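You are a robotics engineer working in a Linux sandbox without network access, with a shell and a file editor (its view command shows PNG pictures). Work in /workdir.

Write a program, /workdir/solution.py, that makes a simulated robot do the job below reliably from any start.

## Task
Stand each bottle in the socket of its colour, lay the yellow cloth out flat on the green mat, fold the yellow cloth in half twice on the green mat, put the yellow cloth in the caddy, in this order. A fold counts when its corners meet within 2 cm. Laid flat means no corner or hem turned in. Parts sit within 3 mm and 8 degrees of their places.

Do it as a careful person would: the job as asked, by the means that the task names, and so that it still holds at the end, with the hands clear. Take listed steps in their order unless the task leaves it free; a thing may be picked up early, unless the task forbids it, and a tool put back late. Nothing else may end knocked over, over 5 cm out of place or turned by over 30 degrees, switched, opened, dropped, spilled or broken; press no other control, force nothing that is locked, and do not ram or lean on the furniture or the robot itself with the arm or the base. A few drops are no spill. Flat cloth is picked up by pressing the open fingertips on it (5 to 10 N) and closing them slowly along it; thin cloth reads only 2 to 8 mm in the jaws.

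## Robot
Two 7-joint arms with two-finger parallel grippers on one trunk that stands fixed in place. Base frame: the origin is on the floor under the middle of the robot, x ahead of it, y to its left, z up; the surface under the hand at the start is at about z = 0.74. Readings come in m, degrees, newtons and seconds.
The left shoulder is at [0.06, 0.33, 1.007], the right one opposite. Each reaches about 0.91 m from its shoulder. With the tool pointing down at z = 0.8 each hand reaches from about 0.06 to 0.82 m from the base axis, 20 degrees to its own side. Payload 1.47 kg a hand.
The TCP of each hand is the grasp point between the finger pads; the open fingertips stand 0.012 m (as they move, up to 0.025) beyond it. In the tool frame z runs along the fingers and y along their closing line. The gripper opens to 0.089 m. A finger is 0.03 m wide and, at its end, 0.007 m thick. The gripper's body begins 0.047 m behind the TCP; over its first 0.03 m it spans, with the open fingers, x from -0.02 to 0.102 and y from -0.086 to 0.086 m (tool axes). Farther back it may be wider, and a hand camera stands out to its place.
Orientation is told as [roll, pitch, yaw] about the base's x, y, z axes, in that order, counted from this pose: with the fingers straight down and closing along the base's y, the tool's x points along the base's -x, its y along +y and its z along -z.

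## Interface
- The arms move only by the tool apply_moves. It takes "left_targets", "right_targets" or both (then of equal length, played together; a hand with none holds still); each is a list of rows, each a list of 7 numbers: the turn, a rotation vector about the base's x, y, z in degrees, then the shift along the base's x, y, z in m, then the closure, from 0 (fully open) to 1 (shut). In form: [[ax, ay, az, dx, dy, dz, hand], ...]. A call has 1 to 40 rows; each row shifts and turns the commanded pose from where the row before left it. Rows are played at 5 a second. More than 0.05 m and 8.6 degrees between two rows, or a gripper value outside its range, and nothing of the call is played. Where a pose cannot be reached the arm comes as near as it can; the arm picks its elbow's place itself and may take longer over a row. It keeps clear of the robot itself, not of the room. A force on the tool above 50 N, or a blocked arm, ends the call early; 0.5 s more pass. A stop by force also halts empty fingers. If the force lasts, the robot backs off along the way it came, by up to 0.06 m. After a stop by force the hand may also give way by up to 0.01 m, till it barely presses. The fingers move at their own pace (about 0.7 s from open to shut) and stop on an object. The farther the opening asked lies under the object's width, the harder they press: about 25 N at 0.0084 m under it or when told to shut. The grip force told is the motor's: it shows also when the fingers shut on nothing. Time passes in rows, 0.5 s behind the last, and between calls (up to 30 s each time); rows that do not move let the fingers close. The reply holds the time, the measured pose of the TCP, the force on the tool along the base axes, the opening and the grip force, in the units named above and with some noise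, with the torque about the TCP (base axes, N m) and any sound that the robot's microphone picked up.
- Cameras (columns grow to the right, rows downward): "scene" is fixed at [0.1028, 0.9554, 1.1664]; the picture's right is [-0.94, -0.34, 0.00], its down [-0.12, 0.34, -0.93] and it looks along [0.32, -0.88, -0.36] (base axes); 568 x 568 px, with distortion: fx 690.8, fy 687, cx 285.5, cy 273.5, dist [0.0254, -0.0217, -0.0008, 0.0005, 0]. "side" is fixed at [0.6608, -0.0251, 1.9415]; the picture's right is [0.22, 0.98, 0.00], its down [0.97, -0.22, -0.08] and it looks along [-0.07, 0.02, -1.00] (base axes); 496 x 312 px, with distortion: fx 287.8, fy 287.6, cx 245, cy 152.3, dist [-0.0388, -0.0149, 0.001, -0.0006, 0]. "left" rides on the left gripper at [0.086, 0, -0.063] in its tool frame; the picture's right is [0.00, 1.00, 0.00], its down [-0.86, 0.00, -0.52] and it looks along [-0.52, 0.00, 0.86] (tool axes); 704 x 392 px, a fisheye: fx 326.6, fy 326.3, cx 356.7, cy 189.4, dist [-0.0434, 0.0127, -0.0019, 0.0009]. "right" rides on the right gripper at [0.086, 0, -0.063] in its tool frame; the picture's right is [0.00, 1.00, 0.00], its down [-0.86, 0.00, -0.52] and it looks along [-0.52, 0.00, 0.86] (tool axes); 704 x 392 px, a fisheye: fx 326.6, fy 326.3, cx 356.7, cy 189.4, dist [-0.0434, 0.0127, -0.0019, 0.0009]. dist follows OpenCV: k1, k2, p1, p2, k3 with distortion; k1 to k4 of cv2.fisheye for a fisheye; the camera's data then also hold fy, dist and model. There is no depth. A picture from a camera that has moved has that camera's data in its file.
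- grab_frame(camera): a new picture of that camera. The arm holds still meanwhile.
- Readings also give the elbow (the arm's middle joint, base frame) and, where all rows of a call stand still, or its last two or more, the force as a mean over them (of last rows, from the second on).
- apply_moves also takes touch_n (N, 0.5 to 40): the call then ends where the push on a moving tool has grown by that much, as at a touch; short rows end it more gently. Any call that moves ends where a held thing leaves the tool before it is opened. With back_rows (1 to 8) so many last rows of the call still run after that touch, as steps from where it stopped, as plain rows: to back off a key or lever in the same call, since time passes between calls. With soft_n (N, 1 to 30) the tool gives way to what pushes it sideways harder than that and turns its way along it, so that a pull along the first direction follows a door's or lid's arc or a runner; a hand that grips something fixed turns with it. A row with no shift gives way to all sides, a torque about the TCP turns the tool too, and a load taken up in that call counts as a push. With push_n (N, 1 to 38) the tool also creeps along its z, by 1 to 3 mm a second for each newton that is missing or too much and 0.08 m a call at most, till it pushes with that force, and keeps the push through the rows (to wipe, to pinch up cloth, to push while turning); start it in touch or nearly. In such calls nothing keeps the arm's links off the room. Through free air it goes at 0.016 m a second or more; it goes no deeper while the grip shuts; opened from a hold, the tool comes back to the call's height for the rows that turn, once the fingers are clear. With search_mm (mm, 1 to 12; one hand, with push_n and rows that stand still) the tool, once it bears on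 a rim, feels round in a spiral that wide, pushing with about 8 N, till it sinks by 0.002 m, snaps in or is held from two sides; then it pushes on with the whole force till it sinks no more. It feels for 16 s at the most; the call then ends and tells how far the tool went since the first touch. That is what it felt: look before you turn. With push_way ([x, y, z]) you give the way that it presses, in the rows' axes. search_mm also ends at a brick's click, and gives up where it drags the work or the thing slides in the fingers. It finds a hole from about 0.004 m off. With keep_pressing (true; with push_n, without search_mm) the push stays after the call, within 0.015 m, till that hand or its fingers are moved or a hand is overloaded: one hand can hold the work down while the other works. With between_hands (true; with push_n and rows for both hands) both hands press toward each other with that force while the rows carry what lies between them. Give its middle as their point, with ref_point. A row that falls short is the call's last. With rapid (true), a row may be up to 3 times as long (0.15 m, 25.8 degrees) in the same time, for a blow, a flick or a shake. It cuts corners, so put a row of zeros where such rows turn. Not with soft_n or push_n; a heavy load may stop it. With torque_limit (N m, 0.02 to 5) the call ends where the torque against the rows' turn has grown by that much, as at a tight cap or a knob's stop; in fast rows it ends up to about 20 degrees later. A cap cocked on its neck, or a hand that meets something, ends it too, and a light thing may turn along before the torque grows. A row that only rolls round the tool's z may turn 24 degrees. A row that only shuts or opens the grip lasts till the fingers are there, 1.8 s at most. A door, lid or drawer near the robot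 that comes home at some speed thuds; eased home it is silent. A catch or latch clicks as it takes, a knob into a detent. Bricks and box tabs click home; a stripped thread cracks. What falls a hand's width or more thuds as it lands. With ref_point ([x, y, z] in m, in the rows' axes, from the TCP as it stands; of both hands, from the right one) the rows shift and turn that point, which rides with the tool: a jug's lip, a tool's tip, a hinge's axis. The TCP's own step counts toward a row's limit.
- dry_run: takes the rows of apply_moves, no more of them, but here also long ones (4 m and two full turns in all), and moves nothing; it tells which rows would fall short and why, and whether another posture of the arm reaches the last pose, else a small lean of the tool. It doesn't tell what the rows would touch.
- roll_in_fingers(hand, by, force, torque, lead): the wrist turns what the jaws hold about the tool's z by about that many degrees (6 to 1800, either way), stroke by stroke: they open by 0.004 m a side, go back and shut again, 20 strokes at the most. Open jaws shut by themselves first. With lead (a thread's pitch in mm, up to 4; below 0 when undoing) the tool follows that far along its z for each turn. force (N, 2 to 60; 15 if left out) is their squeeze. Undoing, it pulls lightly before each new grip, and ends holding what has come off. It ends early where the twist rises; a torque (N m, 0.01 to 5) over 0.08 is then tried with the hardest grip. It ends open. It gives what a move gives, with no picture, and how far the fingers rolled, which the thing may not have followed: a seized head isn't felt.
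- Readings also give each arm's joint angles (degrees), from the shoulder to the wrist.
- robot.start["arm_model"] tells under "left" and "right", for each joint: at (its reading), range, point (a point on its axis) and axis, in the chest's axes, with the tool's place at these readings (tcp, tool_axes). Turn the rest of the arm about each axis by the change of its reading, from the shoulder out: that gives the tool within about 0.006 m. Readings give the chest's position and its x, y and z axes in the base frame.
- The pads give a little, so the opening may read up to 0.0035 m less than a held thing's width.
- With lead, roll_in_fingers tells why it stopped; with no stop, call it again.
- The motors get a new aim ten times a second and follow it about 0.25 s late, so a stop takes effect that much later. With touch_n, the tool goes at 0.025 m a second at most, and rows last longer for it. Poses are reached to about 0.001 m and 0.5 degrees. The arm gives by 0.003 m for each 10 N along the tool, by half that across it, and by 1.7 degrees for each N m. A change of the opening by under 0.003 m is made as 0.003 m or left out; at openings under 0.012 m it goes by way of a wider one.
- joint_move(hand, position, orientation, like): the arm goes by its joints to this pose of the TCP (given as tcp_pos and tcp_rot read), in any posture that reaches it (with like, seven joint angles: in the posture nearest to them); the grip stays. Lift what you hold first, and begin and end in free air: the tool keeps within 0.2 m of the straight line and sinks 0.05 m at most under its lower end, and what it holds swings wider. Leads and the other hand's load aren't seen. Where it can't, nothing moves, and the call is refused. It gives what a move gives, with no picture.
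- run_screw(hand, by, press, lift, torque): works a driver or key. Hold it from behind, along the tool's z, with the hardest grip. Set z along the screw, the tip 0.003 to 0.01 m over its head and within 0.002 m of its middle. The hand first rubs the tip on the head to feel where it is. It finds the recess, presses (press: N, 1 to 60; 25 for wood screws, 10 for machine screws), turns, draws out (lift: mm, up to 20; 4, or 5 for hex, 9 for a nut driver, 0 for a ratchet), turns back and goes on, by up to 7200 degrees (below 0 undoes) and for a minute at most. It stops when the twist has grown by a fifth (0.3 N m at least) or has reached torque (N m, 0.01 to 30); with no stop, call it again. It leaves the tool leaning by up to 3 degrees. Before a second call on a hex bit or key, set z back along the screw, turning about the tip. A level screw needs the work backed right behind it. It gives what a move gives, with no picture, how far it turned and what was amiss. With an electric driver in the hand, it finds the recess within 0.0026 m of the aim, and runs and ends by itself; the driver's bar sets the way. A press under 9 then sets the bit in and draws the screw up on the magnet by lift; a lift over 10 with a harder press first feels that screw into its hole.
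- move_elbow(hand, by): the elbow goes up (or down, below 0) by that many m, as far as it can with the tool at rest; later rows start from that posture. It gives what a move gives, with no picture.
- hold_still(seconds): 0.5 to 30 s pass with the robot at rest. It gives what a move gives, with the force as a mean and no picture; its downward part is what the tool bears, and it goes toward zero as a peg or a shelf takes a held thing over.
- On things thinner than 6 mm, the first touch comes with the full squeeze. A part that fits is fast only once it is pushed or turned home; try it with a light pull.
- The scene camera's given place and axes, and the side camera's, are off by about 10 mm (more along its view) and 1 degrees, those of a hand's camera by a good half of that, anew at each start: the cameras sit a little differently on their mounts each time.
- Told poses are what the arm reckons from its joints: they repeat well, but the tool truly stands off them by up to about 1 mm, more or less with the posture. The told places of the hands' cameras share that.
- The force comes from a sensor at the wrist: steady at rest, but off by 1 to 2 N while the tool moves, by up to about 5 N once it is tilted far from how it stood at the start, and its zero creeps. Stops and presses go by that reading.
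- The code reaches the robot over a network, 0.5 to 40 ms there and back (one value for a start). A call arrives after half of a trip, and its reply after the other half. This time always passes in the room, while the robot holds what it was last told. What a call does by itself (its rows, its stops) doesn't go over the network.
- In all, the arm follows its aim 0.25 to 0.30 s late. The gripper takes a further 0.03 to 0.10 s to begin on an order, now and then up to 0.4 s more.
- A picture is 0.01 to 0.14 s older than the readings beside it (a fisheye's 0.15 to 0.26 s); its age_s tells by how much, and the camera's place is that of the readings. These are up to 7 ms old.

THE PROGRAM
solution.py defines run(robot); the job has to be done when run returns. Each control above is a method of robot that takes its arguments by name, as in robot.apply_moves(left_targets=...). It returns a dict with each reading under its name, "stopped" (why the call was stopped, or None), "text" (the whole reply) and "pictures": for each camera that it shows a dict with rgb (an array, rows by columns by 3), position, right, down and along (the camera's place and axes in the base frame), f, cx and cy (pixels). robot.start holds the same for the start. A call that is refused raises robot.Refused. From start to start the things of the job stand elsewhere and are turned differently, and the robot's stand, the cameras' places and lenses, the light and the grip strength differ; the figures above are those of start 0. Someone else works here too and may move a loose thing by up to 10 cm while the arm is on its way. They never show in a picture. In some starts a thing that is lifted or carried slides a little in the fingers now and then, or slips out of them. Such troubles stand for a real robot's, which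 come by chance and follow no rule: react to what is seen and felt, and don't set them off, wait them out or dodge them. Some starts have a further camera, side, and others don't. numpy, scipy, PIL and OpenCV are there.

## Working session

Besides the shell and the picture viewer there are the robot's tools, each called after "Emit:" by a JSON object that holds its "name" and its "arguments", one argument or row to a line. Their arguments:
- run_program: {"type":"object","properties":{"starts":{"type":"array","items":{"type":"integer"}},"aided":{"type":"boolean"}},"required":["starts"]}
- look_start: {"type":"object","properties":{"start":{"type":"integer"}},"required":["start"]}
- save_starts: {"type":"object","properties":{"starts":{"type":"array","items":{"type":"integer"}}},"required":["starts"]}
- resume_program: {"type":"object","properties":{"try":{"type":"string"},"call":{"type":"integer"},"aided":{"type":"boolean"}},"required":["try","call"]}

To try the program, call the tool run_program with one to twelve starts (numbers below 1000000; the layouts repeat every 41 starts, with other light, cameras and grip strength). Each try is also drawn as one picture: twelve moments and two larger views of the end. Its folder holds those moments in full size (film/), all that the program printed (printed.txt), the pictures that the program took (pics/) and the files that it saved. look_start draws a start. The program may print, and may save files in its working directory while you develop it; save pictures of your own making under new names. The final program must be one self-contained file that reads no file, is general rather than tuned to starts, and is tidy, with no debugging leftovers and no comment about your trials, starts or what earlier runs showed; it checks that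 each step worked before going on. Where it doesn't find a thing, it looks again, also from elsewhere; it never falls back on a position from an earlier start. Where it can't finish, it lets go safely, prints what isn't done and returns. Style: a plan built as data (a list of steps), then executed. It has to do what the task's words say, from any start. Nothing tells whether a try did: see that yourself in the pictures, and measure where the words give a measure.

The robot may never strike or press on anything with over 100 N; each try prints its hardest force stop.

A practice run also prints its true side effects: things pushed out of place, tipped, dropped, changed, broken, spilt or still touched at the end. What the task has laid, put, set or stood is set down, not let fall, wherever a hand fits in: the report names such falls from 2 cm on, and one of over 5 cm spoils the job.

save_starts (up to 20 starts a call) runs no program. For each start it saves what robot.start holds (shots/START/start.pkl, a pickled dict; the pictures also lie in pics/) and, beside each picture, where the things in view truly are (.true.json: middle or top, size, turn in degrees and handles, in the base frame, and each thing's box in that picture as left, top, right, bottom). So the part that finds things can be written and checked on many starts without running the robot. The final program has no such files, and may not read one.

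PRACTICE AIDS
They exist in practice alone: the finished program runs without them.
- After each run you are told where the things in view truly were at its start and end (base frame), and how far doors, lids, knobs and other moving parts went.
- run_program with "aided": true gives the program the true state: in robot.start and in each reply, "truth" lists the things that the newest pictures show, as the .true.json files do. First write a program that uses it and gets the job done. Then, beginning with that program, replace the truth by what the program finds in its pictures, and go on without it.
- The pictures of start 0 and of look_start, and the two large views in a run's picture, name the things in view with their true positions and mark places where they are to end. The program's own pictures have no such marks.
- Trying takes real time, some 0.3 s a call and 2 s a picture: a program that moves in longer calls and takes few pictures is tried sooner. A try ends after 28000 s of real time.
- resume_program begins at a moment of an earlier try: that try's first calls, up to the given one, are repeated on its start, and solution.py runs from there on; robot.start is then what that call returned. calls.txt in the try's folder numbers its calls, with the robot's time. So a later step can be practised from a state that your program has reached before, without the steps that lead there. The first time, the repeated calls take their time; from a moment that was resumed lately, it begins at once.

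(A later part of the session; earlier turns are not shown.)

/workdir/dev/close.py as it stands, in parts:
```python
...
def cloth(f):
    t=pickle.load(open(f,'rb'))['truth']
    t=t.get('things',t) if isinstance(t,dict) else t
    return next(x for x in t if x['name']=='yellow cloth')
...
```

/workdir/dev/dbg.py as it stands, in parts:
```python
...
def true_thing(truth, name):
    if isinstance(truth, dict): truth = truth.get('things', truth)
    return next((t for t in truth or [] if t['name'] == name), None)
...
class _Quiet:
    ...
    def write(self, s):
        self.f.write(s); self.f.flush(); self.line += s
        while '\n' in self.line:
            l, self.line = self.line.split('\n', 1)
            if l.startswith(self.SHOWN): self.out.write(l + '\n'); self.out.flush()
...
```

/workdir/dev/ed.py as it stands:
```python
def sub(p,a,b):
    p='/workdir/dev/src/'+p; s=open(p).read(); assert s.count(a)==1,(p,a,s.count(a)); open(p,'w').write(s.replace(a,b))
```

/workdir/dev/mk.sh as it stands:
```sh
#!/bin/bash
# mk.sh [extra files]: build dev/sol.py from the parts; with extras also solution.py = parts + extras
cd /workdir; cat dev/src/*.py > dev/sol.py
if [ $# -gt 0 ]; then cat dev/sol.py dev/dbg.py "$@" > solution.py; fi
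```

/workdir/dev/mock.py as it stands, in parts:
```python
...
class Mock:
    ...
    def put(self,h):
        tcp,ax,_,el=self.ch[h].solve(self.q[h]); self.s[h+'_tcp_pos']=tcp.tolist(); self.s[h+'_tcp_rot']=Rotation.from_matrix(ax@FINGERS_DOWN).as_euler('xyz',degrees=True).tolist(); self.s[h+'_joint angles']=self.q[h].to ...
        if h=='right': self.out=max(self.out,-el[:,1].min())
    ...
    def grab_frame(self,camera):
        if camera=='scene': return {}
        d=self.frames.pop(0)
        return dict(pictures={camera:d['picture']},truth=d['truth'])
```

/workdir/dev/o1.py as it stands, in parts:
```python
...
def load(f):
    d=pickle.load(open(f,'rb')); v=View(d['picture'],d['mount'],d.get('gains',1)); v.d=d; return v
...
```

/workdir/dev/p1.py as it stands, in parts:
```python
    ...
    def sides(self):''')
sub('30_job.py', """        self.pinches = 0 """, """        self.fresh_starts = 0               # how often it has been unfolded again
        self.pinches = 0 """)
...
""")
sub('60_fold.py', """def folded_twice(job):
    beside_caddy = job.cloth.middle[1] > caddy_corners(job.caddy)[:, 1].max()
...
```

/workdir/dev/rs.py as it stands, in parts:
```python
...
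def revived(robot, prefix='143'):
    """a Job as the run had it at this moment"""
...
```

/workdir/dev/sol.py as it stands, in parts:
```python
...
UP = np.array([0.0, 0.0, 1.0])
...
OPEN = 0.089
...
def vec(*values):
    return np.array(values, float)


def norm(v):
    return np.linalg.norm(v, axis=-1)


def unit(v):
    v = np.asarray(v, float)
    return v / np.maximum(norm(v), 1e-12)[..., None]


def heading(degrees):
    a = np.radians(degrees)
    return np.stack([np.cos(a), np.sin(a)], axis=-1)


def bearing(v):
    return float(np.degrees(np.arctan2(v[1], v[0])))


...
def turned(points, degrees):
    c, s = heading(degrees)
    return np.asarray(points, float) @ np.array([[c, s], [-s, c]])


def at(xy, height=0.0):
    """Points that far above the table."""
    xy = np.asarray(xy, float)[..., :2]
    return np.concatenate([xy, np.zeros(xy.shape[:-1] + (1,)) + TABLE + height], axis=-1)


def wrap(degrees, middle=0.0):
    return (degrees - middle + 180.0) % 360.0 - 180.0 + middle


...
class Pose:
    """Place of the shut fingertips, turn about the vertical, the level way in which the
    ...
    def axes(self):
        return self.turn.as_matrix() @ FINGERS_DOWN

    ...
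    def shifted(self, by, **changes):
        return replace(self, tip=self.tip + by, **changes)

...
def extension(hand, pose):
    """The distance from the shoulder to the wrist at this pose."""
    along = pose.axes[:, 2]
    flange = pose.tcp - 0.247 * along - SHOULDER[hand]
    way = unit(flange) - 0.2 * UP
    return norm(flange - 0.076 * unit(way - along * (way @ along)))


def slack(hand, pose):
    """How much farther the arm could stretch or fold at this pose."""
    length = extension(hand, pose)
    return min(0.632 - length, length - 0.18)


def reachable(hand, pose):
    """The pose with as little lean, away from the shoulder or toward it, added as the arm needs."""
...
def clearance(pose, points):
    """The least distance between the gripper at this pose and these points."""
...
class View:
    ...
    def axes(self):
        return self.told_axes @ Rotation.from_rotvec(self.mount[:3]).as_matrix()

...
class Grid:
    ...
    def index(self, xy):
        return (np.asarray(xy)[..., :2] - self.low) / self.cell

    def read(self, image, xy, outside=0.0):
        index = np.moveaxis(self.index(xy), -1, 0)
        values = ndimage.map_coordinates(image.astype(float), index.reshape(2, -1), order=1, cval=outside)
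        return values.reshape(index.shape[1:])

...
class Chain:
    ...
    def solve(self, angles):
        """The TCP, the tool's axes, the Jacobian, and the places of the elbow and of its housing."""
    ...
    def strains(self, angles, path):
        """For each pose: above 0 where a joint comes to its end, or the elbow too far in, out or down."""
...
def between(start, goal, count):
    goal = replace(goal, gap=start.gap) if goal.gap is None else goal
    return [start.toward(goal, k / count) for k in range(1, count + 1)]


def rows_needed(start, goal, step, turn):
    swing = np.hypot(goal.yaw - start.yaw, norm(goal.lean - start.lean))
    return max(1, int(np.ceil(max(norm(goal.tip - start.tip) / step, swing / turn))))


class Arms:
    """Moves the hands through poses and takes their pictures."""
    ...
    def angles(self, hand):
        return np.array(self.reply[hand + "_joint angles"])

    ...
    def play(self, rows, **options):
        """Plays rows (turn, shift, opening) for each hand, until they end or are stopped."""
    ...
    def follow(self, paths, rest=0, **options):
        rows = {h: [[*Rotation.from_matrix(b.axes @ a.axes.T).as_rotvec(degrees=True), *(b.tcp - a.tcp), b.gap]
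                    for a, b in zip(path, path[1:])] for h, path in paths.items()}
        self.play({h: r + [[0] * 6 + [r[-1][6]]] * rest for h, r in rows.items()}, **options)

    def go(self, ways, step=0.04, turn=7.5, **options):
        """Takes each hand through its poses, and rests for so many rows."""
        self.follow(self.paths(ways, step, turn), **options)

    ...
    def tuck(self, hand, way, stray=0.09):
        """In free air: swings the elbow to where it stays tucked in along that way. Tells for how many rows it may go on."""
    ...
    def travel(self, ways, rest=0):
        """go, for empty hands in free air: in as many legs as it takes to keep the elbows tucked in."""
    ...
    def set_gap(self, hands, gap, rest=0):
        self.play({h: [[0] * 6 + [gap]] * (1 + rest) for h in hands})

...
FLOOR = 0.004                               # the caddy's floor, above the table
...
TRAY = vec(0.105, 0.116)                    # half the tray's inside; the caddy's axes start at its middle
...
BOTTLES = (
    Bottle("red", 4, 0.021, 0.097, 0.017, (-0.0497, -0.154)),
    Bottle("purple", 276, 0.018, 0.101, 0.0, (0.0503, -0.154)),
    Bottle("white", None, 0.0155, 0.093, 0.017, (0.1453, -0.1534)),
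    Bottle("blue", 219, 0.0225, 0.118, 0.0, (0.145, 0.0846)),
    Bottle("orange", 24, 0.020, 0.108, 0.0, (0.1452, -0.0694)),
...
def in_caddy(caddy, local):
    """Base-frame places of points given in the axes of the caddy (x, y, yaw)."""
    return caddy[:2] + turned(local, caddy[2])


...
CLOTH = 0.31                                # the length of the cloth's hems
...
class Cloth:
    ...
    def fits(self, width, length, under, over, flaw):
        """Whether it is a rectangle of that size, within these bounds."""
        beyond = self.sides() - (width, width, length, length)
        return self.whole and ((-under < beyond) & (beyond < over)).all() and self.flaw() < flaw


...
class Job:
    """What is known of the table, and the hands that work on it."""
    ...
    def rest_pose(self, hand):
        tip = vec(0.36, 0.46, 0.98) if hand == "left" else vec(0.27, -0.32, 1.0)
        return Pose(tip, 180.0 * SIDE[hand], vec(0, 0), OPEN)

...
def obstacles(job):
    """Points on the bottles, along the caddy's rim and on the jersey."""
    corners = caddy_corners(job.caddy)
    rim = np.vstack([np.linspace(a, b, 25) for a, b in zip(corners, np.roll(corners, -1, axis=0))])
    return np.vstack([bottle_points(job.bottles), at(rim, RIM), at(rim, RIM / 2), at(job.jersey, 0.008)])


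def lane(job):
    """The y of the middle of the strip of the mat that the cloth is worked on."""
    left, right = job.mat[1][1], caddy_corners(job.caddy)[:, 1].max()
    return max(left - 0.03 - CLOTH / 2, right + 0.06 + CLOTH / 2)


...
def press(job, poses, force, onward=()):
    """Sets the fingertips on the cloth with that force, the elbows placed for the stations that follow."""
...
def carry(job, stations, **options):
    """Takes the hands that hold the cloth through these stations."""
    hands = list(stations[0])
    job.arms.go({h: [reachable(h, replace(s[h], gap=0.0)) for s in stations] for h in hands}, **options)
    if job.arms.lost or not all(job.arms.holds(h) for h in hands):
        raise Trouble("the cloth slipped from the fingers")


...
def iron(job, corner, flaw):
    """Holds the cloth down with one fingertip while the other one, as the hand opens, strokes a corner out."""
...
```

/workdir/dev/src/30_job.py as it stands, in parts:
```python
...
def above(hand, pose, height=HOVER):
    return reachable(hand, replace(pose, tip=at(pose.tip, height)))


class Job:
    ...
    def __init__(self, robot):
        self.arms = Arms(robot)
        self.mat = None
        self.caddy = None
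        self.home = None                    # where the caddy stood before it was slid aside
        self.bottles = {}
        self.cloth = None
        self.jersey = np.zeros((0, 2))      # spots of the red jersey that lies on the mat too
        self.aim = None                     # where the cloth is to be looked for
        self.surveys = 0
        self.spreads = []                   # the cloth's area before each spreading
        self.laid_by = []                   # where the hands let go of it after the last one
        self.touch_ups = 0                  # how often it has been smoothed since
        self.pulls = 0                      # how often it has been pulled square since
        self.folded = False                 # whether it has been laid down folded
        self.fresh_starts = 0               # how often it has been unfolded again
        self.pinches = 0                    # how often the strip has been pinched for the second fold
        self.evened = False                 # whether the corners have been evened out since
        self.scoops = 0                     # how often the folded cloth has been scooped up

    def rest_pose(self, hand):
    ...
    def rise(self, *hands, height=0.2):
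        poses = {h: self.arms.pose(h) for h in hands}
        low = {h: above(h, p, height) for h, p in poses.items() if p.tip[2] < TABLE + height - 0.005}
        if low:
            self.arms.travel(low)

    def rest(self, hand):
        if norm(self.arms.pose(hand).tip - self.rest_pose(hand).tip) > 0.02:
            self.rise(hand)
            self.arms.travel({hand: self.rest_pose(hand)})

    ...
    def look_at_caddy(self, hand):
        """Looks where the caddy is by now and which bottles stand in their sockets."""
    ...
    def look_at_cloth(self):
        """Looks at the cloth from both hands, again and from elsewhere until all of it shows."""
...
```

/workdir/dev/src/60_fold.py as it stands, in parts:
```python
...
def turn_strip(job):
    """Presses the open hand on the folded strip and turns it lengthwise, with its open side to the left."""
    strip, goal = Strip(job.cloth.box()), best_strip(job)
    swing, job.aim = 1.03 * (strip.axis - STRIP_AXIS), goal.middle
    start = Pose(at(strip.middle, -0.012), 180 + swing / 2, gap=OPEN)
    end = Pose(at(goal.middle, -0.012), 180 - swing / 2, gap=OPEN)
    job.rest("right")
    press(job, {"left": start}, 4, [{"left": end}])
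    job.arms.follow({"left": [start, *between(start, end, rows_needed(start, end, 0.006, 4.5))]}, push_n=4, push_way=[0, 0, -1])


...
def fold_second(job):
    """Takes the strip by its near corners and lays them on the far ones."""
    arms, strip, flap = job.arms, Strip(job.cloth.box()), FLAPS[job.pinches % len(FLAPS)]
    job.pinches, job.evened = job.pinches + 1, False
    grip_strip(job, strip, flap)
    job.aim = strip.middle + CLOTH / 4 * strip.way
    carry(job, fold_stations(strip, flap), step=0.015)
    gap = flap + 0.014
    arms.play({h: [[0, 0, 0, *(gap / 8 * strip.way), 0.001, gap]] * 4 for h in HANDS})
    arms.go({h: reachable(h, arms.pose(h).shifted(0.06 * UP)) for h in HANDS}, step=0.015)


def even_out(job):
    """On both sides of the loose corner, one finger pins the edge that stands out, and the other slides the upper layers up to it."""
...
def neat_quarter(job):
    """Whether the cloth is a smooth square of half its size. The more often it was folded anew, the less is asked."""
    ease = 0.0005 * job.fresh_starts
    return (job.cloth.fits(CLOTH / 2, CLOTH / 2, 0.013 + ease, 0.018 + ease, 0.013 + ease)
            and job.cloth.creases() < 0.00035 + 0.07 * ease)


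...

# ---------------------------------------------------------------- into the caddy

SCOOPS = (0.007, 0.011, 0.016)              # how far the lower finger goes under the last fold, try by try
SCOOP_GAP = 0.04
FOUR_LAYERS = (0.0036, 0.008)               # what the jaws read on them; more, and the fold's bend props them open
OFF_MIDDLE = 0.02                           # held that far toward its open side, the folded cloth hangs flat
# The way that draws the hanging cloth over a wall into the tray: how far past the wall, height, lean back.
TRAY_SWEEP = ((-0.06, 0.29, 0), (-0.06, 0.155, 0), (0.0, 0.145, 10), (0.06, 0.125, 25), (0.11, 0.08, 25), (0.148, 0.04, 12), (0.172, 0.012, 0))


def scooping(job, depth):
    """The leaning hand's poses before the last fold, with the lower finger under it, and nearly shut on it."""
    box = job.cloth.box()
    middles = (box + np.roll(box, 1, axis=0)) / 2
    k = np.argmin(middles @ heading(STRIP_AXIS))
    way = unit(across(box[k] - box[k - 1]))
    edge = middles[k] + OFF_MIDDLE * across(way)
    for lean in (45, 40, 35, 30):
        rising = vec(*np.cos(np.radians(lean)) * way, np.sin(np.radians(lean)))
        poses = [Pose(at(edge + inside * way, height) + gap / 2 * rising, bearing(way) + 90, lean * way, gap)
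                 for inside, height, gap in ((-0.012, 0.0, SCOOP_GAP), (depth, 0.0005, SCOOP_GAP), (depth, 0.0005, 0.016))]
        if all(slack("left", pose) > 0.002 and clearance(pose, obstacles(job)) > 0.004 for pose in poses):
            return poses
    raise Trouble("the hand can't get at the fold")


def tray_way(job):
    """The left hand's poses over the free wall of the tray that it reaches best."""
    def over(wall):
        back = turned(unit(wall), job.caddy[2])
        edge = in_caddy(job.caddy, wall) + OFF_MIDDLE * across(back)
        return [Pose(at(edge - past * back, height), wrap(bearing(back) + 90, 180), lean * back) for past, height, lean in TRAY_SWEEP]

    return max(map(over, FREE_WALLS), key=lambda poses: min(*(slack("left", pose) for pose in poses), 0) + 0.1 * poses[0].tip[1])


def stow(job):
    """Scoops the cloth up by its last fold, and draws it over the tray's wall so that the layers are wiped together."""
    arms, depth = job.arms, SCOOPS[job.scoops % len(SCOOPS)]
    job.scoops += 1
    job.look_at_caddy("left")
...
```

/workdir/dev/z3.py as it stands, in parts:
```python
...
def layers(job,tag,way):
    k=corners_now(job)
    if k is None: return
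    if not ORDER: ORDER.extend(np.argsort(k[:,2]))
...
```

View /workdir/dev/m1.png

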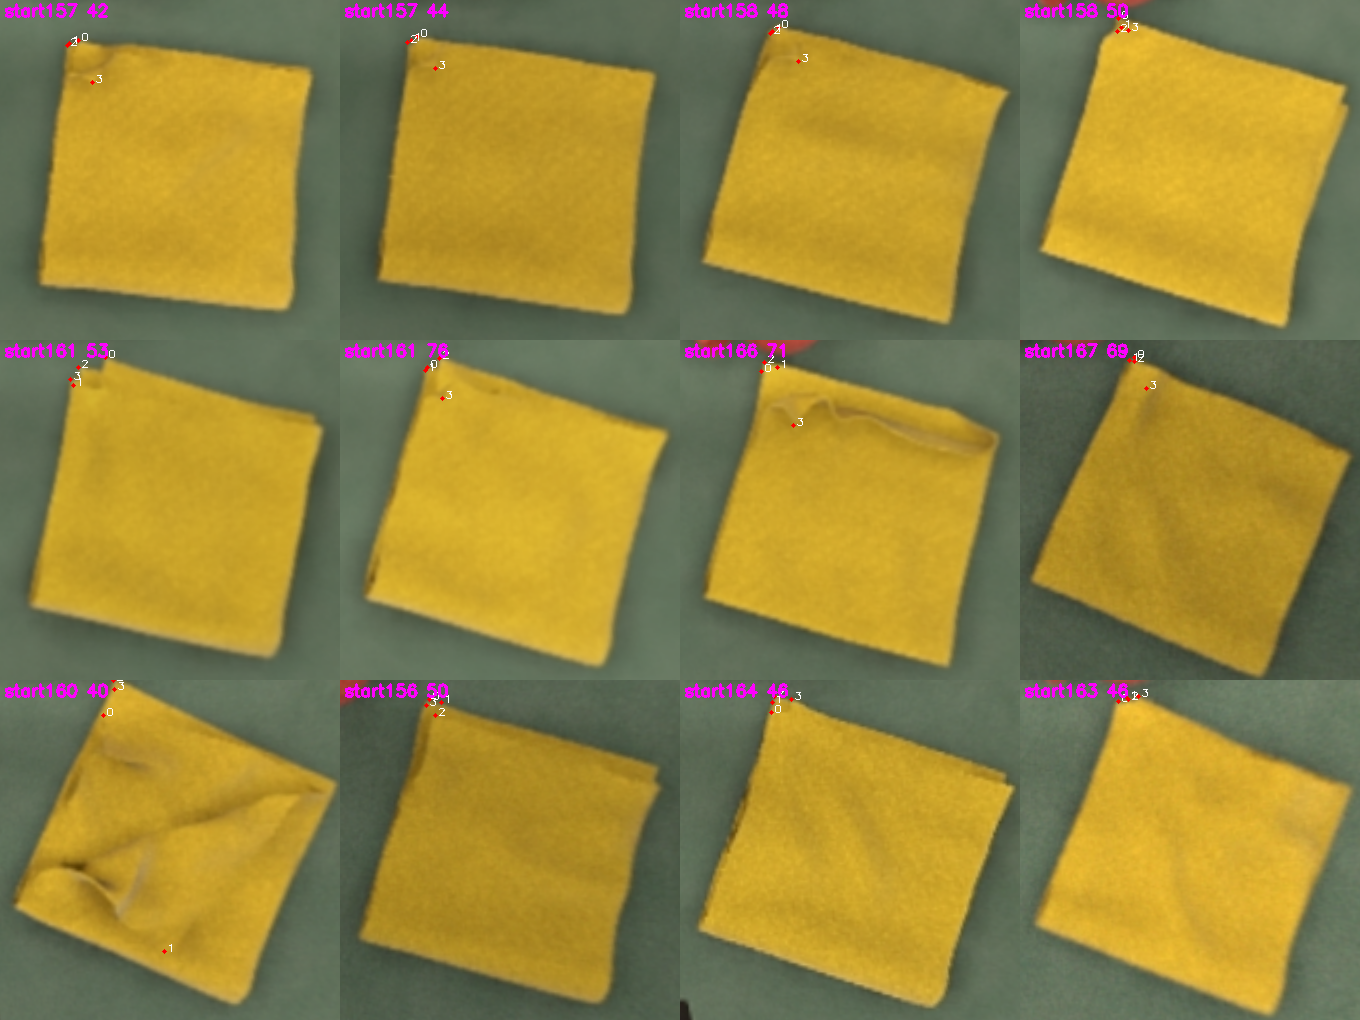

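```bash
cd /workdir/runs; for s in 162 161 159; do n=$(grep -n "TROUBLE stow an arm" 145_start$s/log.txt | head -1 | cut -d: -f1); sed -n "$((n-4)),$((n+2))p" 145_start$s/log.txt | cut -c1-420; echo; done; n=$(grep -n "TROUBLE survey" 145_start162/log.txt | head -1 | cut -d: -f1); sed -n "$((n-4)),$((n))p" 145_start162/log.txt | cut -c1-460; grep -n "STOW\|stow\|even_out" 145_start157/calls.txt | head -3; cat ../dev/cn.py 2>/dev/null | head
```

```text
   . n2 t772.3 r1 l[0.5719, 0.0001, 0.9408] y164 l[19.0, -6.0] F[0.0, -0.5, 0.1] g88.8 b[0.08 1.08] p[0.08 1.11] 
   . n1 t773.3 r1 l[0.5729, 0.0013, 0.94] y170 l[18.0, -4.0] F[0.1, -0.7, 0.3] g88.8 b[0.1  1.01] p[0.08 1.06] 
   . tuck left [59.0, 73.0, -100.0, 51.0, -96.0, -90.0, 175.0] [60.0, 73.0, -100.0, 52.0, -96.0, -90.0, 175.0] [[0.24, 0.12, 1.1], [0.27, 0.1, 1.01]] t774.2 r1 
   . n1 t775.0 r0 l[0.5721, 0.003, 0.9392] y171 l[18.0, -4.0] F[0.1, -0.8, 0.5] g88.8 b[0.11 1.  ] p[0.11 1.01]  left hand out of reach, approached as far as the arm can: row 1 (row 1: joint 6, 7 at its end (1 is at the shoulder); short by 0.003 m and 6.0 degrees)
# TROUBLE stow an arm fell short of its way t775
Trouble at 'put the cloth in the caddy': an arm fell short of its way
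   . tuck left [59.0, 78.0, -110.0, 53.0, -86.0, -95.0, 175.0] [60.0, 74.0, -102.0, 53.0, -94.0, -91.0, 175.0] [[0.24, 0.11, 1.1], [0.27, 0.1, 1.01]] t776.1 r1 

   . n2 t1243.7 r2 l[0.4999, 0.0005, 0.9406] y164 l[19.0, -6.0] F[0.6, 0.3, 0.7] g88.8 b[0.06 1.15] p[0.07 1.16] 
   . n1 t1244.7 r1 l[0.4992, 0.0001, 0.9406] y171 l[18.0, -3.0] F[0.1, 0.0, 0.4] g88.8 b[0.04 1.1 ] p[0.05 1.13] 
   . n1 t1245.6 r1 l[0.5, 0.0003, 0.9408] y178 l[18.0, -1.0] F[-0.2, 0.0, 0.2] g88.8 b[0.05 1.01] p[0.04 1.08] 
   . n1 t1246.4 r1 l[0.4996, 0.0014, 0.9398] y179 l[18.0, -0.0] F[0.2, -0.1, 0.0] g88.8 b[0.05 0.99] p[0.05 1.01]  left hand out of reach, approached as far as the arm can: row 1 (row 1: joint 6, 7 at its end (1 is at the shoulder); short by 0.002 m and 6.0 degrees)
# TROUBLE stow an arm fell short of its way t1246
Trouble at 'put the cloth in the caddy': an arm fell short of its way
   . tuck left [77.0, 79.0, -112.0, 78.0, -95.0, -95.0, 175.0] [78.0, 79.0, -112.0, 78.0, -95.0, -95.0, 175.0] [[0.17, 0.06, 1.08], [0.21, 0.05, 0.99]] t1247.3 r1 

   . n7 t556.1 r3 l[0.5049, 0.314, 0.7498] y72 l[43.0, -14.0] F[0.6, -0.2, 0.2] g15.6 b[0.56 1.21] p[0.56 1.21] 
   . n1 t561.6 r29 l[0.505, 0.3141, 0.7498] y72 l[43.0, -14.0] F[0.5, -0.1, 0.4] g5.9 b[0.56 1.21] p[0.56 1.21] 
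# shut 5.9
   . n49 t569.6 r46 l[0.6234, -0.0402, 1.0298] y85 l[10.0, -8.0] F[0.8, 0.3, 0.1] g4.3 b[0.29 1.24] p[0.17 1.19]  left hand out of reach, approached as far as the arm can: row 36 (row 36: joint 1 at its end (1 is at the shoulder); short by 0.016 m and 1.0 degrees)
# TROUBLE stow an arm fell short of its way t569
Trouble at 'put the cloth in the caddy': an arm fell short of its way
   . n35 t570.4 r3 l[0.6232, -0.0404, 1.03] y85 l[10.0, -8.0] F[0.6, 0.3, -0.1] g4.3 b[0.29 1.24] p[0.57 1.1 ]  left hand out of reach, approached as far as the arm can: row 1 (row 1: joint 1 at its end (1 is at the shoulder); short by 0.011 m and 3.0 degrees)

   . tuck left [75.0, 46.0, -99.0, 106.0, -140.0, -78.0, 175.0] [75.0, 48.0, -99.0, 106.0, -139.0, -79.0, 174.0] [[0.16, 0.14, 1.21], [0.2, 0.08, 1.14]] t855.9 r1 
   . n1 t856.7 r0 l[0.4505, 0.2462, 0.9602] y212 l[3.0, 10.0] F[-0.7, -1.1, 0.4] g88.8 b[0.07 1.07] p[0.07 1.12] 
   . tuck left [72.0, 64.0, -106.0, 102.0, -126.0, -90.0, 176.0] [72.0, 64.0, -106.0, 102.0, -126.0, -90.0, 175.0] [[0.19, 0.1, 1.15], [0.22, 0.07, 1.07]] t857.6 r1 
   . n1 t858.3 r0 l[0.4549, 0.2358, 0.9588] y213 l[4.0, 11.0] F[-0.2, -1.0, 0.3] g88.8 b[0.07 1.04] p[0.07 1.05]  left hand out of reach, approached as far as the arm can: row 1 (row 1: joint 6, 7 at its end (1 is at the shoulder); short by 0.027 m and 4.0 degrees)
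# TROUBLE survey an arm fell short of its way []
```

```bash
cd /workdir/dev; python3 - <<'EOF'
import cv2,pickle,numpy as np,glob
a=cv2.imread('/workdir/start0/pics/000_scene.png'); b=cv2.imread('/workdir/start0/pics/000_side.png')
b=cv2.resize(b,None,fx=568/312,fy=568/312); cv2.imwrite('m1.png',np.hstack([a,b]))
s=pickle.load(open(sorted(glob.glob('/workdir/shots/*/start.pkl'))[0],'rb')); print(s['arm_model']['left']['range'])
EOF
cat mock.py | head -50; grep -n "CADDY\|^TRAY\|^RIM\|^FLOOR\|Bottle(" src/20_caddy.py
```

```text
[[-175.0, 175.0], [-116.0, 118.0], [-175.0, 175.0], [-3.0, 181.0], [-175.0, 175.0], [-95.0, 178.0], [-175.0, 175.0]]
# a kinematic stand-in for the robot, to try the ways of the hands without the simulator
import sys,pickle,glob; sys.path.insert(0,'/workdir/dev')
from off import *
class Mock:
    class Refused(Exception): pass
    def __init__(self,state=None):
        self.start=pickle.load(open(sorted(glob.glob('/workdir/shots/*/start.pkl'))[0],'rb'))
        if state: self.start={**self.start,**state}
        self.s={k:v for k,v in self.start.items()}; self.ch={h:Chain(h,self.start['arm_model'][h],self.start['chest position']) for h in HANDS}
        self.q={h:np.array(self.start[h+'_joint angles']) for h in HANDS}; self.out=0; self.calls=0; self.tucks=0; self.rows=0
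        for h in HANDS: self.put(h)
    def put(self,h):
        tcp,ax,_,el=self.ch[h].solve(self.q[h]); self.s[h+'_tcp_pos']=tcp.tolist(); self.s[h+'_tcp_rot']=Rotation.from_matrix(ax@FINGERS_DOWN).as_euler('xyz',degrees=True).tolist(); self.s[h+'_joint angles']=self.q[h].tolist()
        if h=='right': self.out=max(self.out,-el[:,1].min())
    def apply_moves(self,**k):
        self.calls+=1
        for h in HANDS:
            for r in k.get(h+'_targets',[]):
                assert norm(np.array(r[3:6]))<=0.05 and norm(np.array(r[:3]))<=8.6,r
                tcp,ax=self.ch[h].solve(self.q[h])[:2]; tcp=tcp+r[3:6]; ax=Rotation.from_rotvec(r[:3],degrees=True).as_matrix()@ax
                for _ in range(2): self.q[h]=self.ch[h].track(self.q[h],tcp,ax)
                self.put(h); self.s[h+"_finger_gap"]=max((1-r[6])*OPEN,getattr(self,"held",0.004)); self.rows+=1
        self.s['stopped']=None; self.s['text']=''; return dict(self.s)
    def joint_move(self,hand,position,orientation,like):
        self.tucks+=1; self.q[hand]=np.array(like); self.put(hand); return dict(self.s)
    def grab_frame(self,camera):
        if camera=='scene': return {}
        d=self.frames.pop(0)
        return dict(pictures={camera:d['picture']},truth=d['truth'])
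5:FLOOR = 0.004                               # the caddy's floor, above the table
6:RIM = 0.031                                 # the top of the sockets and of the tray's wall
7:TRAY = vec(0.105, 0.116)                    # half the tray's inside; the caddy's axes start at its middle
8:CADDY_BOX = (vec(-0.109, -0.192), vec(0.181, 0.120))
37:    Bottle("red", 4, 0.021, 0.097, 0.017, (-0.0497, -0.154)),
38:    Bottle("purple", 276, 0.018, 0.101, 0.0, (0.0503, -0.154)),
39:    Bottle("white", None, 0.0155, 0.093, 0.017, (0.1453, -0.1534)),
40:    Bottle("blue", 219, 0.0225, 0.118, 0.0, (0.145, 0.0846)),
41:    Bottle("orange", 24, 0.020, 0.108, 0.0, (0.1452, -0.0694)),
42:    Bottle("green", 132, 0.0155, 0.093, 0.017, (0.1452, 0.0086)),
53:    (x0, y0), (x1, y1) = CADDY_BOX
```

View /workdir/dev/m1.png

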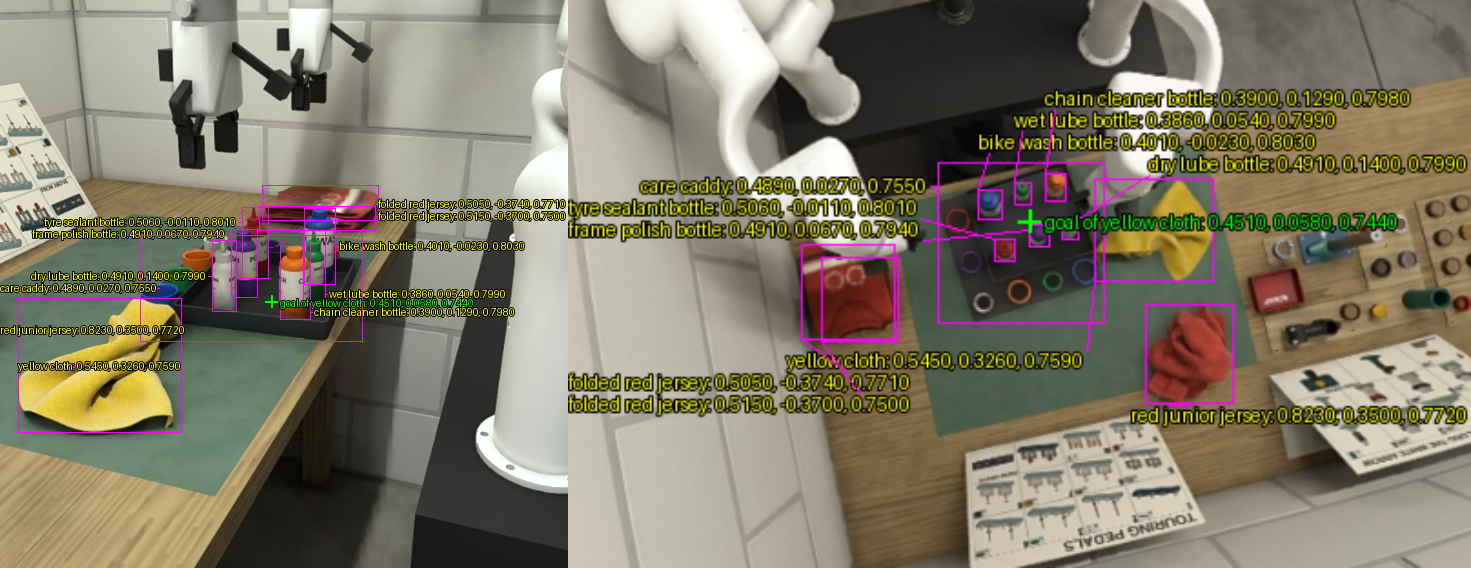

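```bash
cd /workdir/dev; cat > cn.py <<'EOF'
# cn.py RUN step...: call numbers at which these steps began
import sys,re
r='/workdir/runs/'+sys.argv[1]; C=[]
for l in open(r+'/calls.txt'):
    m=re.match(r'\s*(\d+)\D.*?([\d.]+) s',l)
    if m: C.append((int(m[1]),float(m[2])))
o=[]
for l in open(r+'/log.txt'):
    if l.startswith('== ') and l.split()[1] in sys.argv[2:]:
        t=float(l.split()[-1]); o.append('%s@%d'%(l.split()[1],max(n for n,u in C if u<=t+0.06)))
print(sys.argv[1],*o[:6])
EOF
sed -n 1,3p ../runs/145_start164/calls.txt | cut -c1-150; for s in 156 157 158 159 161 162 163 164 165 166 167; do python3 cn.py 145_start$s even_out stow; done
cat > k1.py <<'EOF'
from mock import *
r=Mock(); job=Job(r); arms=job.arms; ch=arms.chain['left']
arms.travel({'left':job.rest_pose('left')}); print(arms.angles('left').round()); q0=arms.angles('left')
for edge in (0.22,0.32):
  for y in (0.42,0.48,0.54):
    for b in (-25,-40,-55):
      o=[]
      for off in (90,270):
        lean=60; p=Pose(at((edge-0.012,y),0),b+off,lean*heading(b),0.07)
        r.q['left']=q0.copy(); r.put('left'); arms.reply=dict(r.s); t=r.tucks
        try:
            up=p.shifted(0.08*UP); arms.travel({'left':up}); arms.tuck('left',[p]); arms.go({'left':p}); q=arms.angles('left')
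            o.append('%s el%s st%.2f tk%d'%(q.round().astype(int).tolist(),ch.solve(q)[3][0].round(2).tolist(),max(ch.strains(q,[p])),r.tucks-t))
        except Exception as e: o.append(repr(e))
      print(edge,y,b,'e%.2f'%extension('left',p),*o)
EOF
./mk.sh; timeout 500 python3 k1.py
```

```text
1 1.9 s joint_move
2 3.1 s apply_moves
3 8.6 s apply_moves
145_start156 even_out@308 stow@327 stow@376 stow@418 stow@455
145_start157 even_out@279 stow@297 stow@322 stow@339 stow@356 stow@376
145_start158 even_out@377 stow@395
145_start159 even_out@268 stow@286
145_start161 even_out@350 stow@369 even_out@522 stow@540 stow@558 stow@581
145_start162 even_out@340 stow@367 stow@390
145_start163 even_out@313 stow@333 stow@356 stow@374 stow@392 stow@409
145_start164 even_out@286 stow@305 stow@325 stow@343 stow@361 stow@379
145_start165 even_out@371 stow@391 even_out@642
145_start166 even_out@317 stow@337 even_out@545
145_start167 even_out@515 stow@534 stow@553 stow@574 stow@593 stow@611
[ 37. -46. -46. 136. -31.  82.   7.]
0.22 0.42 -25 e0.17 [-14, -44, -121, 174, -15, 40, -222] el[-0.17, 0.32, 1.2] st0.05 tk8 [-149, 14, 44, 172, 46, 51, -84] el[-0.01, 0.42, 1.28] st0.00 tk5
0.22 0.42 -40 e0.21 [-8, -59, -120, 165, -33, 52, -206] el[-0.21, 0.34, 1.13] st0.04 tk4 [-38, 22, -49, 162, 59, 76, -97] el[0.15, 0.45, 1.26] st-0.01 tk4
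0.22 0.42 -55 e0.25 [-1, -76, -117, 156, -44, 69, -196] el[-0.23, 0.37, 1.05] st0.03 tk4 [33, -30, -126, 159, 12, 53, -62] el[-0.06, 0.46, 1.24] st-0.00 tk3
0.22 0.48 -25 e0.22 [-9, -56, -120, 164, -21, 43, -209] el[-0.2, 0.34, 1.15] st0.04 tk6 [-26, 41, -65, 158, 73, 95, -99] el[0.23, 0.47, 1.21] st-0.01 tk5
0.22 0.48 -40 e0.26 [-3, -72, -117, 154, -37, 60, -197] el[-0.23, 0.36, 1.08] st0.03 tk6 [-99, 18, 6, 153, 43, 65, -82] el[0.04, 0.47, 1.27] st-0.02 tk3
0.22 0.48 -55 e0.30 [-74, 22, -10, 145, 39, 72, -264] el[0.09, 0.49, 1.26] st0.10 tk5 [36, -37, -128, 148, 7, 59, -57] el[-0.08, 0.48, 1.22] st-0.00 tk1
0.22 0.54 -25 e0.27 [-4, -68, -118, 153, -29, 48, -198] el[-0.22, 0.36, 1.09] st0.03 tk6 [-77, 21, -19, 149, 58, 71, -84] el[0.08, 0.48, 1.26] st-0.02 tk2
0.22 0.54 -40 e0.32 [0, -88, -113, 142, -44, 71, -187] el[-0.23, 0.38, 1.0] st0.02 tk4 [-64, 27, -28, 141, 52, 79, -86] el[0.12, 0.5, 1.25] st-0.02 tk2
0.22 0.54 -55 e0.36 [13, -87, -110, 133, -40, 80, -193] el[-0.21, 0.44, 1.0] st0.02 tk3 [15, -82, -111, 134, -36, 77, -17] el[-0.21, 0.45, 1.03] st-0.01 tk0
0.32 0.42 -25 e0.16 [13, -63, -134, 174, -41, 15, -190] el[-0.2, 0.43, 1.11] st0.02 tk2 [25, -47, -111, 173, 47, 17, -68] el[-0.13, 0.47, 1.19] st-0.00 tk3
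0.32 0.42 -40 e0.21 [8, -82, -126, 162, -57, 44, -176] el[-0.23, 0.41, 1.02] st0.01 tk4 [38, -39, -116, 165, 35, 31, -61] el[-0.07, 0.49, 1.22] st-0.01 tk1
0.32 0.42 -55 e0.26 [20, -86, -119, 153, -50, 56, -180] el[-0.2, 0.47, 1.0] st0.02 tk2 [26, -74, -119, 155, -37, 47, -10] el[-0.18, 0.5, 1.06] st-0.01 tk0
0.32 0.48 -25 e0.21 [10, -71, -126, 164, -43, 26, -182] el[-0.22, 0.42, 1.07] st0.01 tk3 [28, -45, -114, 165, 39, 24, -59] el[-0.11, 0.48, 1.2] st-0.01 tk3
0.32 0.48 -40 e0.26 [15, -81, -119, 153, -45, 46, -181] el[-0.21, 0.45, 1.03] st0.01 tk3 [28, -57, -118, 156, -4, 34, -31] el[-0.15, 0.49, 1.15] st-0.01 tk1
0.32 0.48 -55 e0.31 [26, -82, -115, 144, -38, 58, -187] el[-0.18, 0.5, 1.03] st0.02 tk3 [28, -77, -115, 144, -34, 55, -11] el[-0.17, 0.51, 1.05] st-0.01 tk0
0.32 0.54 -25 e0.26 [10, -83, -121, 153, -48, 37, -174] el[-0.22, 0.42, 1.02] st0.01 tk4 [28, -52, -117, 156, 18, 27, -42] el[-0.14, 0.48, 1.17] st-0.01 tk2
0.32 0.54 -40 e0.32 [19, -85, -115, 143, -41, 52, -182] el[-0.2, 0.47, 1.01] st0.01 tk2 [21, -80, -115, 143, -36, 49, -5] el[-0.2, 0.48, 1.03] st-0.01 tk0
0.32 0.54 -55 e0.37 [31, -83, -112, 132, -34, 64, -190] el[-0.17, 0.52, 1.02] st0.02 tk3 [33, -80, -113, 133, -31, 62, -13] el[-0.16, 0.53, 1.04] st-0.02 tk0
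```

```bash
cd /workdir/dev; python3 - <<'EOF'
s=open('src/60_fold.py').read()
i=s.index('# ---------------------------------------------------------------- into the caddy')
open('src/60_fold.py','w').write(s[:i].rstrip()+'\n')
open('src/65_stow.py','w').write('''

# ---------------------------------------------------------------- into the caddy

TABLE_EDGE = 0.02                           # how far before the mat it runs
DIAGONAL = 0.224                            # of the folded cloth
JUT, JUT_Y = 0.034, 0.51                    # how far, and where, its loose corner is to stand out over that edge
GRIP_DEPTH = 0.028                          # how much of that corner goes between the fingers
# The fingertips' way that lays the hanging cloth down along the tray's diagonal: from its middle, height, share of the lean.
TRAY_LAY = ((0.098, 0.34, 0.0), (0.098, 0.202, 0.0), (0.06, 0.17, 0.2), (0.0, 0.115, 0.5), (-0.055, 0.06, 0.8), (-0.094, 0.012, 1.0))


def loose_corner(job):
    """Where the folded cloth's four corners would lie if they did not droop, and the way from there to its middle."""
    box = job.cloth.box()
    k = np.argmin(box @ heading(job.loose))
    outward = unit(unit(box[k - 1] - box[k]) + unit(box[k - 3] - box[k]))
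    return box[k] + DIAGONAL * outward, -outward


def slide_to_edge(job):
    """Presses the open hand on the folded cloth and slides it until its loose corner juts over the table's edge."""
    (corner, way), near = loose_corner(job), job.mat[0][0]
    middle, swing = corner + DIAGONAL / 2 * way, wrap(-45 - bearing(way))
    job.aim = vec(near - TABLE_EDGE - JUT, JUT_Y) + DIAGONAL / 2 * heading(-45)
    spots = (middle, (near + 0.12, lane(job)), job.aim) if abs(swing) > 45 else (middle, job.aim)
    way = [reachable("left", Pose(at(xy, -0.012), 180 - 1.03 * swing * (k == 0), gap=OPEN)) for k, xy in enumerate(spots)]
    job.rest("right")
    press(job, {"left": way[0]}, 3, [{"left": pose} for pose in way[1:]])
    job.loose = 135.0
    path = [pose for a, b in zip(way, way[1:]) for pose in between(a, b, rows_needed(a, b, 0.01, 4.5))]
    job.arms.follow({"left": [way[0], *path]}, push_n=3, push_way=[0, 0, -1])


def juts_out(job):
    corner, way = loose_corner(job)
    miss = abs(corner - (job.mat[0][0] - TABLE_EDGE - JUT, JUT_Y))
    return (miss < (0.007, 0.03)).all() and abs(bearing(way) + 45) < 8 and job.cloth.fits(CLOTH / 2, CLOTH / 2, 0.035, 0.025, 0.025)


def take_corner(job):
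    """Brings the lower finger up under the jutting corner, and shuts on all four layers."""
    arms, (corner, way), lean = job.arms, loose_corner(job), 56
    rising = vec(*np.cos(np.radians(lean)) * way, np.sin(np.radians(lean)))
    depth = min(GRIP_DEPTH, (job.mat[0][0] - TABLE_EDGE - 0.014 - corner[0]) / way[0])
    poses = []
    for inside, height, gap in ((-0.015, 0.06, 0.07), (-0.015, -0.028, 0.07), (depth - 0.004, -0.028, 0.07), (depth - 0.014, -0.012, 0.06),
                                (depth - 0.014, 0.003, 0.05), (depth, 0.0, 0.05), (depth, 0.0, 0.016)):
        pose = Pose(at(corner + inside * way, height) + gap / 2 * rising, bearing(way) + 270, lean * way, gap)
        poses.append(pose.shifted(0.013 * (gap / OPEN) ** 2 * pose.axes[:, 2]))
    job.rest("right")
    job.rise("left")
    arms.travel({"left": poses[0].shifted(0.05 * UP)})
    arms.tuck("left", poses)
    arms.go({"left": poses[0]})
    arms.go({"left": poses[1:3]}, step=0.006, touch_n=6)
    arms.go({"left": poses[3:]}, step=0.006)
    arms.set_gap(["left"], 0.0)


def tray_way(job):
    """The left hand's poses that lay the cloth along the tray's diagonal, ending as leaning as there is room for."""
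    points, options = obstacles(job), []
    for diagonal in job.caddy[2] + np.arange(45, 360, 90):
        way, yaw = heading(diagonal), (diagonal + 90 - 80) % 180 + 80
        for lean in (32, 24, 16, 8, 0):
            poses = [Pose(at(job.caddy[:2] + along * way, FLOOR + height), yaw, share * lean * way, 0.02) for along, height, share in TRAY_LAY]
            room = min(slack("left", poses[-1]), *(clearance(reachable("left", pose), points) for pose in poses[-2:]))
            options.append((min(room, 0.003) + 1e-5 * lean, poses))
    return max(options, key=lambda option: option[0])[1]


def stow(job):
    """Lifts the cloth by its four corners, so that they stay together, and lays it in the tray."""
    arms = job.arms
    job.look_at_caddy("left")
    laying, (corner, way) = tray_way(job), loose_corner(job)
    take_corner(job)
    job.aim, yaw = job.caddy[:2], arms.pose("left").yaw
    lifting = [Pose(at(corner + ahead * way, height), yaw, lean * way)
               for ahead, height, lean in ((0.045, 0.05, 40), (0.1, 0.125, 20), (0.17, 0.2, 0), (0.2, 0.36, 0))]
    carry(job, [{"left": pose} for pose in lifting], step=0.02)
    arms.travel({"left": reachable("left", replace(laying[0], gap=0.0))})
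    arms.tuck("left", [reachable("left", pose) for pose in laying], stray=0.03)
    carry(job, [{"left": laying[0]}], rest=3)
    carry(job, [{"left": pose} for pose in laying[1:]], step=0.015)
    pose = arms.pose("left")
    ahead = pose.axes[:, 1] * np.sign(pose.axes[:2, 1] @ (job.caddy[:2] - pose.tip[:2]))
    arms.play({"left": [[0, 0, 0, *(0.005 * ahead), 0.02]] * 2})
    pose = arms.pose("left")
    arms.go({"left": [pose.shifted(-0.04 * pose.axes[:, 2]), above("left", pose.shifted(-0.04 * pose.axes[:, 2]))]}, step=0.012)


def stowed(job):
    inside = abs(turned(job.cloth.outline - job.caddy[:2], -job.caddy[2])) < TRAY + 0.008
    return inside.all() and neat_quarter(job)
''')
from ed import sub
sub('30_job.py','        self.scoops = 0                     # how often the folded cloth has been scooped up\n','        self.loose = 0.0                    # the bearing of those corners from the folded cloth\'s middle\n')
sub('60_fold.py','job.pinches, job.evened = job.pinches + 1, False','job.pinches, job.evened, job.loose = job.pinches + 1, False, strip.axis + 45')
sub('60_fold.py','''    job.rest("right")
    for out, aside in''','''    iron(job, box[k], 0.02)
    for out, aside in''')
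EOF
cat mk.sh; cat > e1.py <<'EOF'
SH=[0]
def shot(job,tag):
    r=job.arms.robot.grab_frame(camera='scene'); SH[0]+=1; cv2.imwrite('s%02d.png'%SH[0],r['pictures']['scene']['rgb'][...,::-1])
    c=true_thing(r.get('truth'),'yellow cloth'); p=job.arms.pose('left')
    if c: k=np.array(c['own_corners']); print('# ',SH[0],tag,'g%.1f'%(job.arms.gap('left')*1000),*[','.join('%d'%round(1000*x) for x in c-p.tip) for c in k],'D%d'%(1000*norm(k[:,None]-k).max()))
_go=Arms.go; JOB=[None]
def _g(self,ways,**o):
    w=ways.get('left')
    if JOB[0] and isinstance(w,list) and len(w)>1 and STEPWISE:
        for k,p in enumerate(w): _go(self,{'left':p},**o); shot(JOB[0],'w%d'%k)
    else: _go(self,ways,**o)
Arms.go=_g; STEPWISE=True
def go(robot):
    job=revived(robot,'145'); job.loose=28; job.evened=True
    if EVEN: even_out(job); LAST[0]='even_out'; job.look_at_cloth()
    slide_to_edge(job); LAST[0]='even_out'; job.look_at_cloth(); print('# juts',juts_out(job),loose_corner(job),job.mat[0]); shot(job,'edge')
    job.look_at_caddy=lambda h:None; JOB[0]=job
    stow(job); JOB[0]=None; LAST[0]='stow'; job.look_at_cloth(); print('# stowed',stowed(job))
EVEN=True
EOF
./mk.sh dev/rep.py dev/rs.py dev/e1.py; cat > k2.py <<'EOF'
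# offline: the stow's ways on the stand-in
from mock import *
import types
class C:
    def __init__(s,b): s.b=b
    def box(s): return s.b
for n,left,cad in ((0.24,0.5,(0.375,-0.041,0)),(0.34,0.4,(0.475,-0.141,0)),(0.29,0.5,(0.518,-0.031,-85)),(0.34,0.5,(0.636,-0.048,261)),(0.29,0.5,(0.456,-0.07,178)),(0.29,0.45,(0.45,-0.09,93))):
    r=Mock(); job=Job(r); a=job.arms; job.rest('left'); job.mat=(vec(n,left-0.75),vec(n+0.54,left)); job.caddy=vec(*cad); job.bottles={b:in_caddy(job.caddy,b.socket) for b in BOTTLES}
    sq=0.079*vec((1,1),(-1,1),(-1,-1),(1,-1)); job.cloth=C(vec(n+0.27,left-0.22)+turned(sq,-17)); job.loose=28; job.look_at_caddy=lambda h:None
    slide_to_edge(job); q1=a.angles('left').round(); l1=a.pose('left').lean.round(); job.cloth=C(job.aim+sq); w=tray_way(job); stow(job)
    print(cad,l1,q1,'end',w[-1].yaw,w[-1].lean.round(),'%.3f'%clearance(w[-1],obstacles(job)),reachable('left',w[1]).lean.round(),a.angles('left').round(),r.tucks,r.calls)
EOF
timeout 300 python3 k2.py
```

```text
#!/bin/bash
# mk.sh [extra files]: build dev/sol.py from the parts; with extras also solution.py = parts + extras
cd /workdir; cat dev/src/*.py > dev/sol.py
if [ $# -gt 0 ]; then cat dev/sol.py dev/dbg.py "$@" > solution.py; fi
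(0.375, -0.041, 0) [-5. -3.] [ 35. -30. -76. 168. -52.  39.  10.] end 225.0 [ 23. -23.] 0.007 [ 0. -0.] [-59.  24. 134. 150. 114. -35.  -9.] 8 24
(0.475, -0.141, 0) [-0.  0.] [ 67. -44. -96. 153. -70.  48.  30.] end 225.0 [ 23. -23.] 0.007 [ 7. -8.] [ 153.    7. -100.  144.   18.    6.   82.] 5 21
(0.518, -0.031, -85) [-0.  0.] [ 52. -53. -90. 162. -77.  55.  30.] end 230.0 [ 25. -21.] 0.009 [ 2. -1.] [-104.   12.  136.  152.  -32.    6.  111.] 7 22
(0.636, -0.048, 261) [-0.  0.] [ 68. -38. -97. 154. -65.  43.  28.] end 216.0 [ 19. -26.] 0.009 [ 18. -13.] [-27.  18.  55. 127.   4.  15.  55.] 6 20
(0.456, -0.07, 178) [-0.  0.] [ 52. -53. -90. 162. -76.  55.  30.] end 133.0 [-23. -22.] 0.009 [ 0. -0.] [ 27.  35.  -7.  81.  33.  81. -36.] 7 22
(0.45, -0.09, 93) [-0.  0.] [ 52. -45. -89. 162. -72.  48.  28.] end 138.0 [21. 24.] 0.007 [0. 0.] [ 56.  42.  22.  72. -41.  89.  41.] 6 22
```

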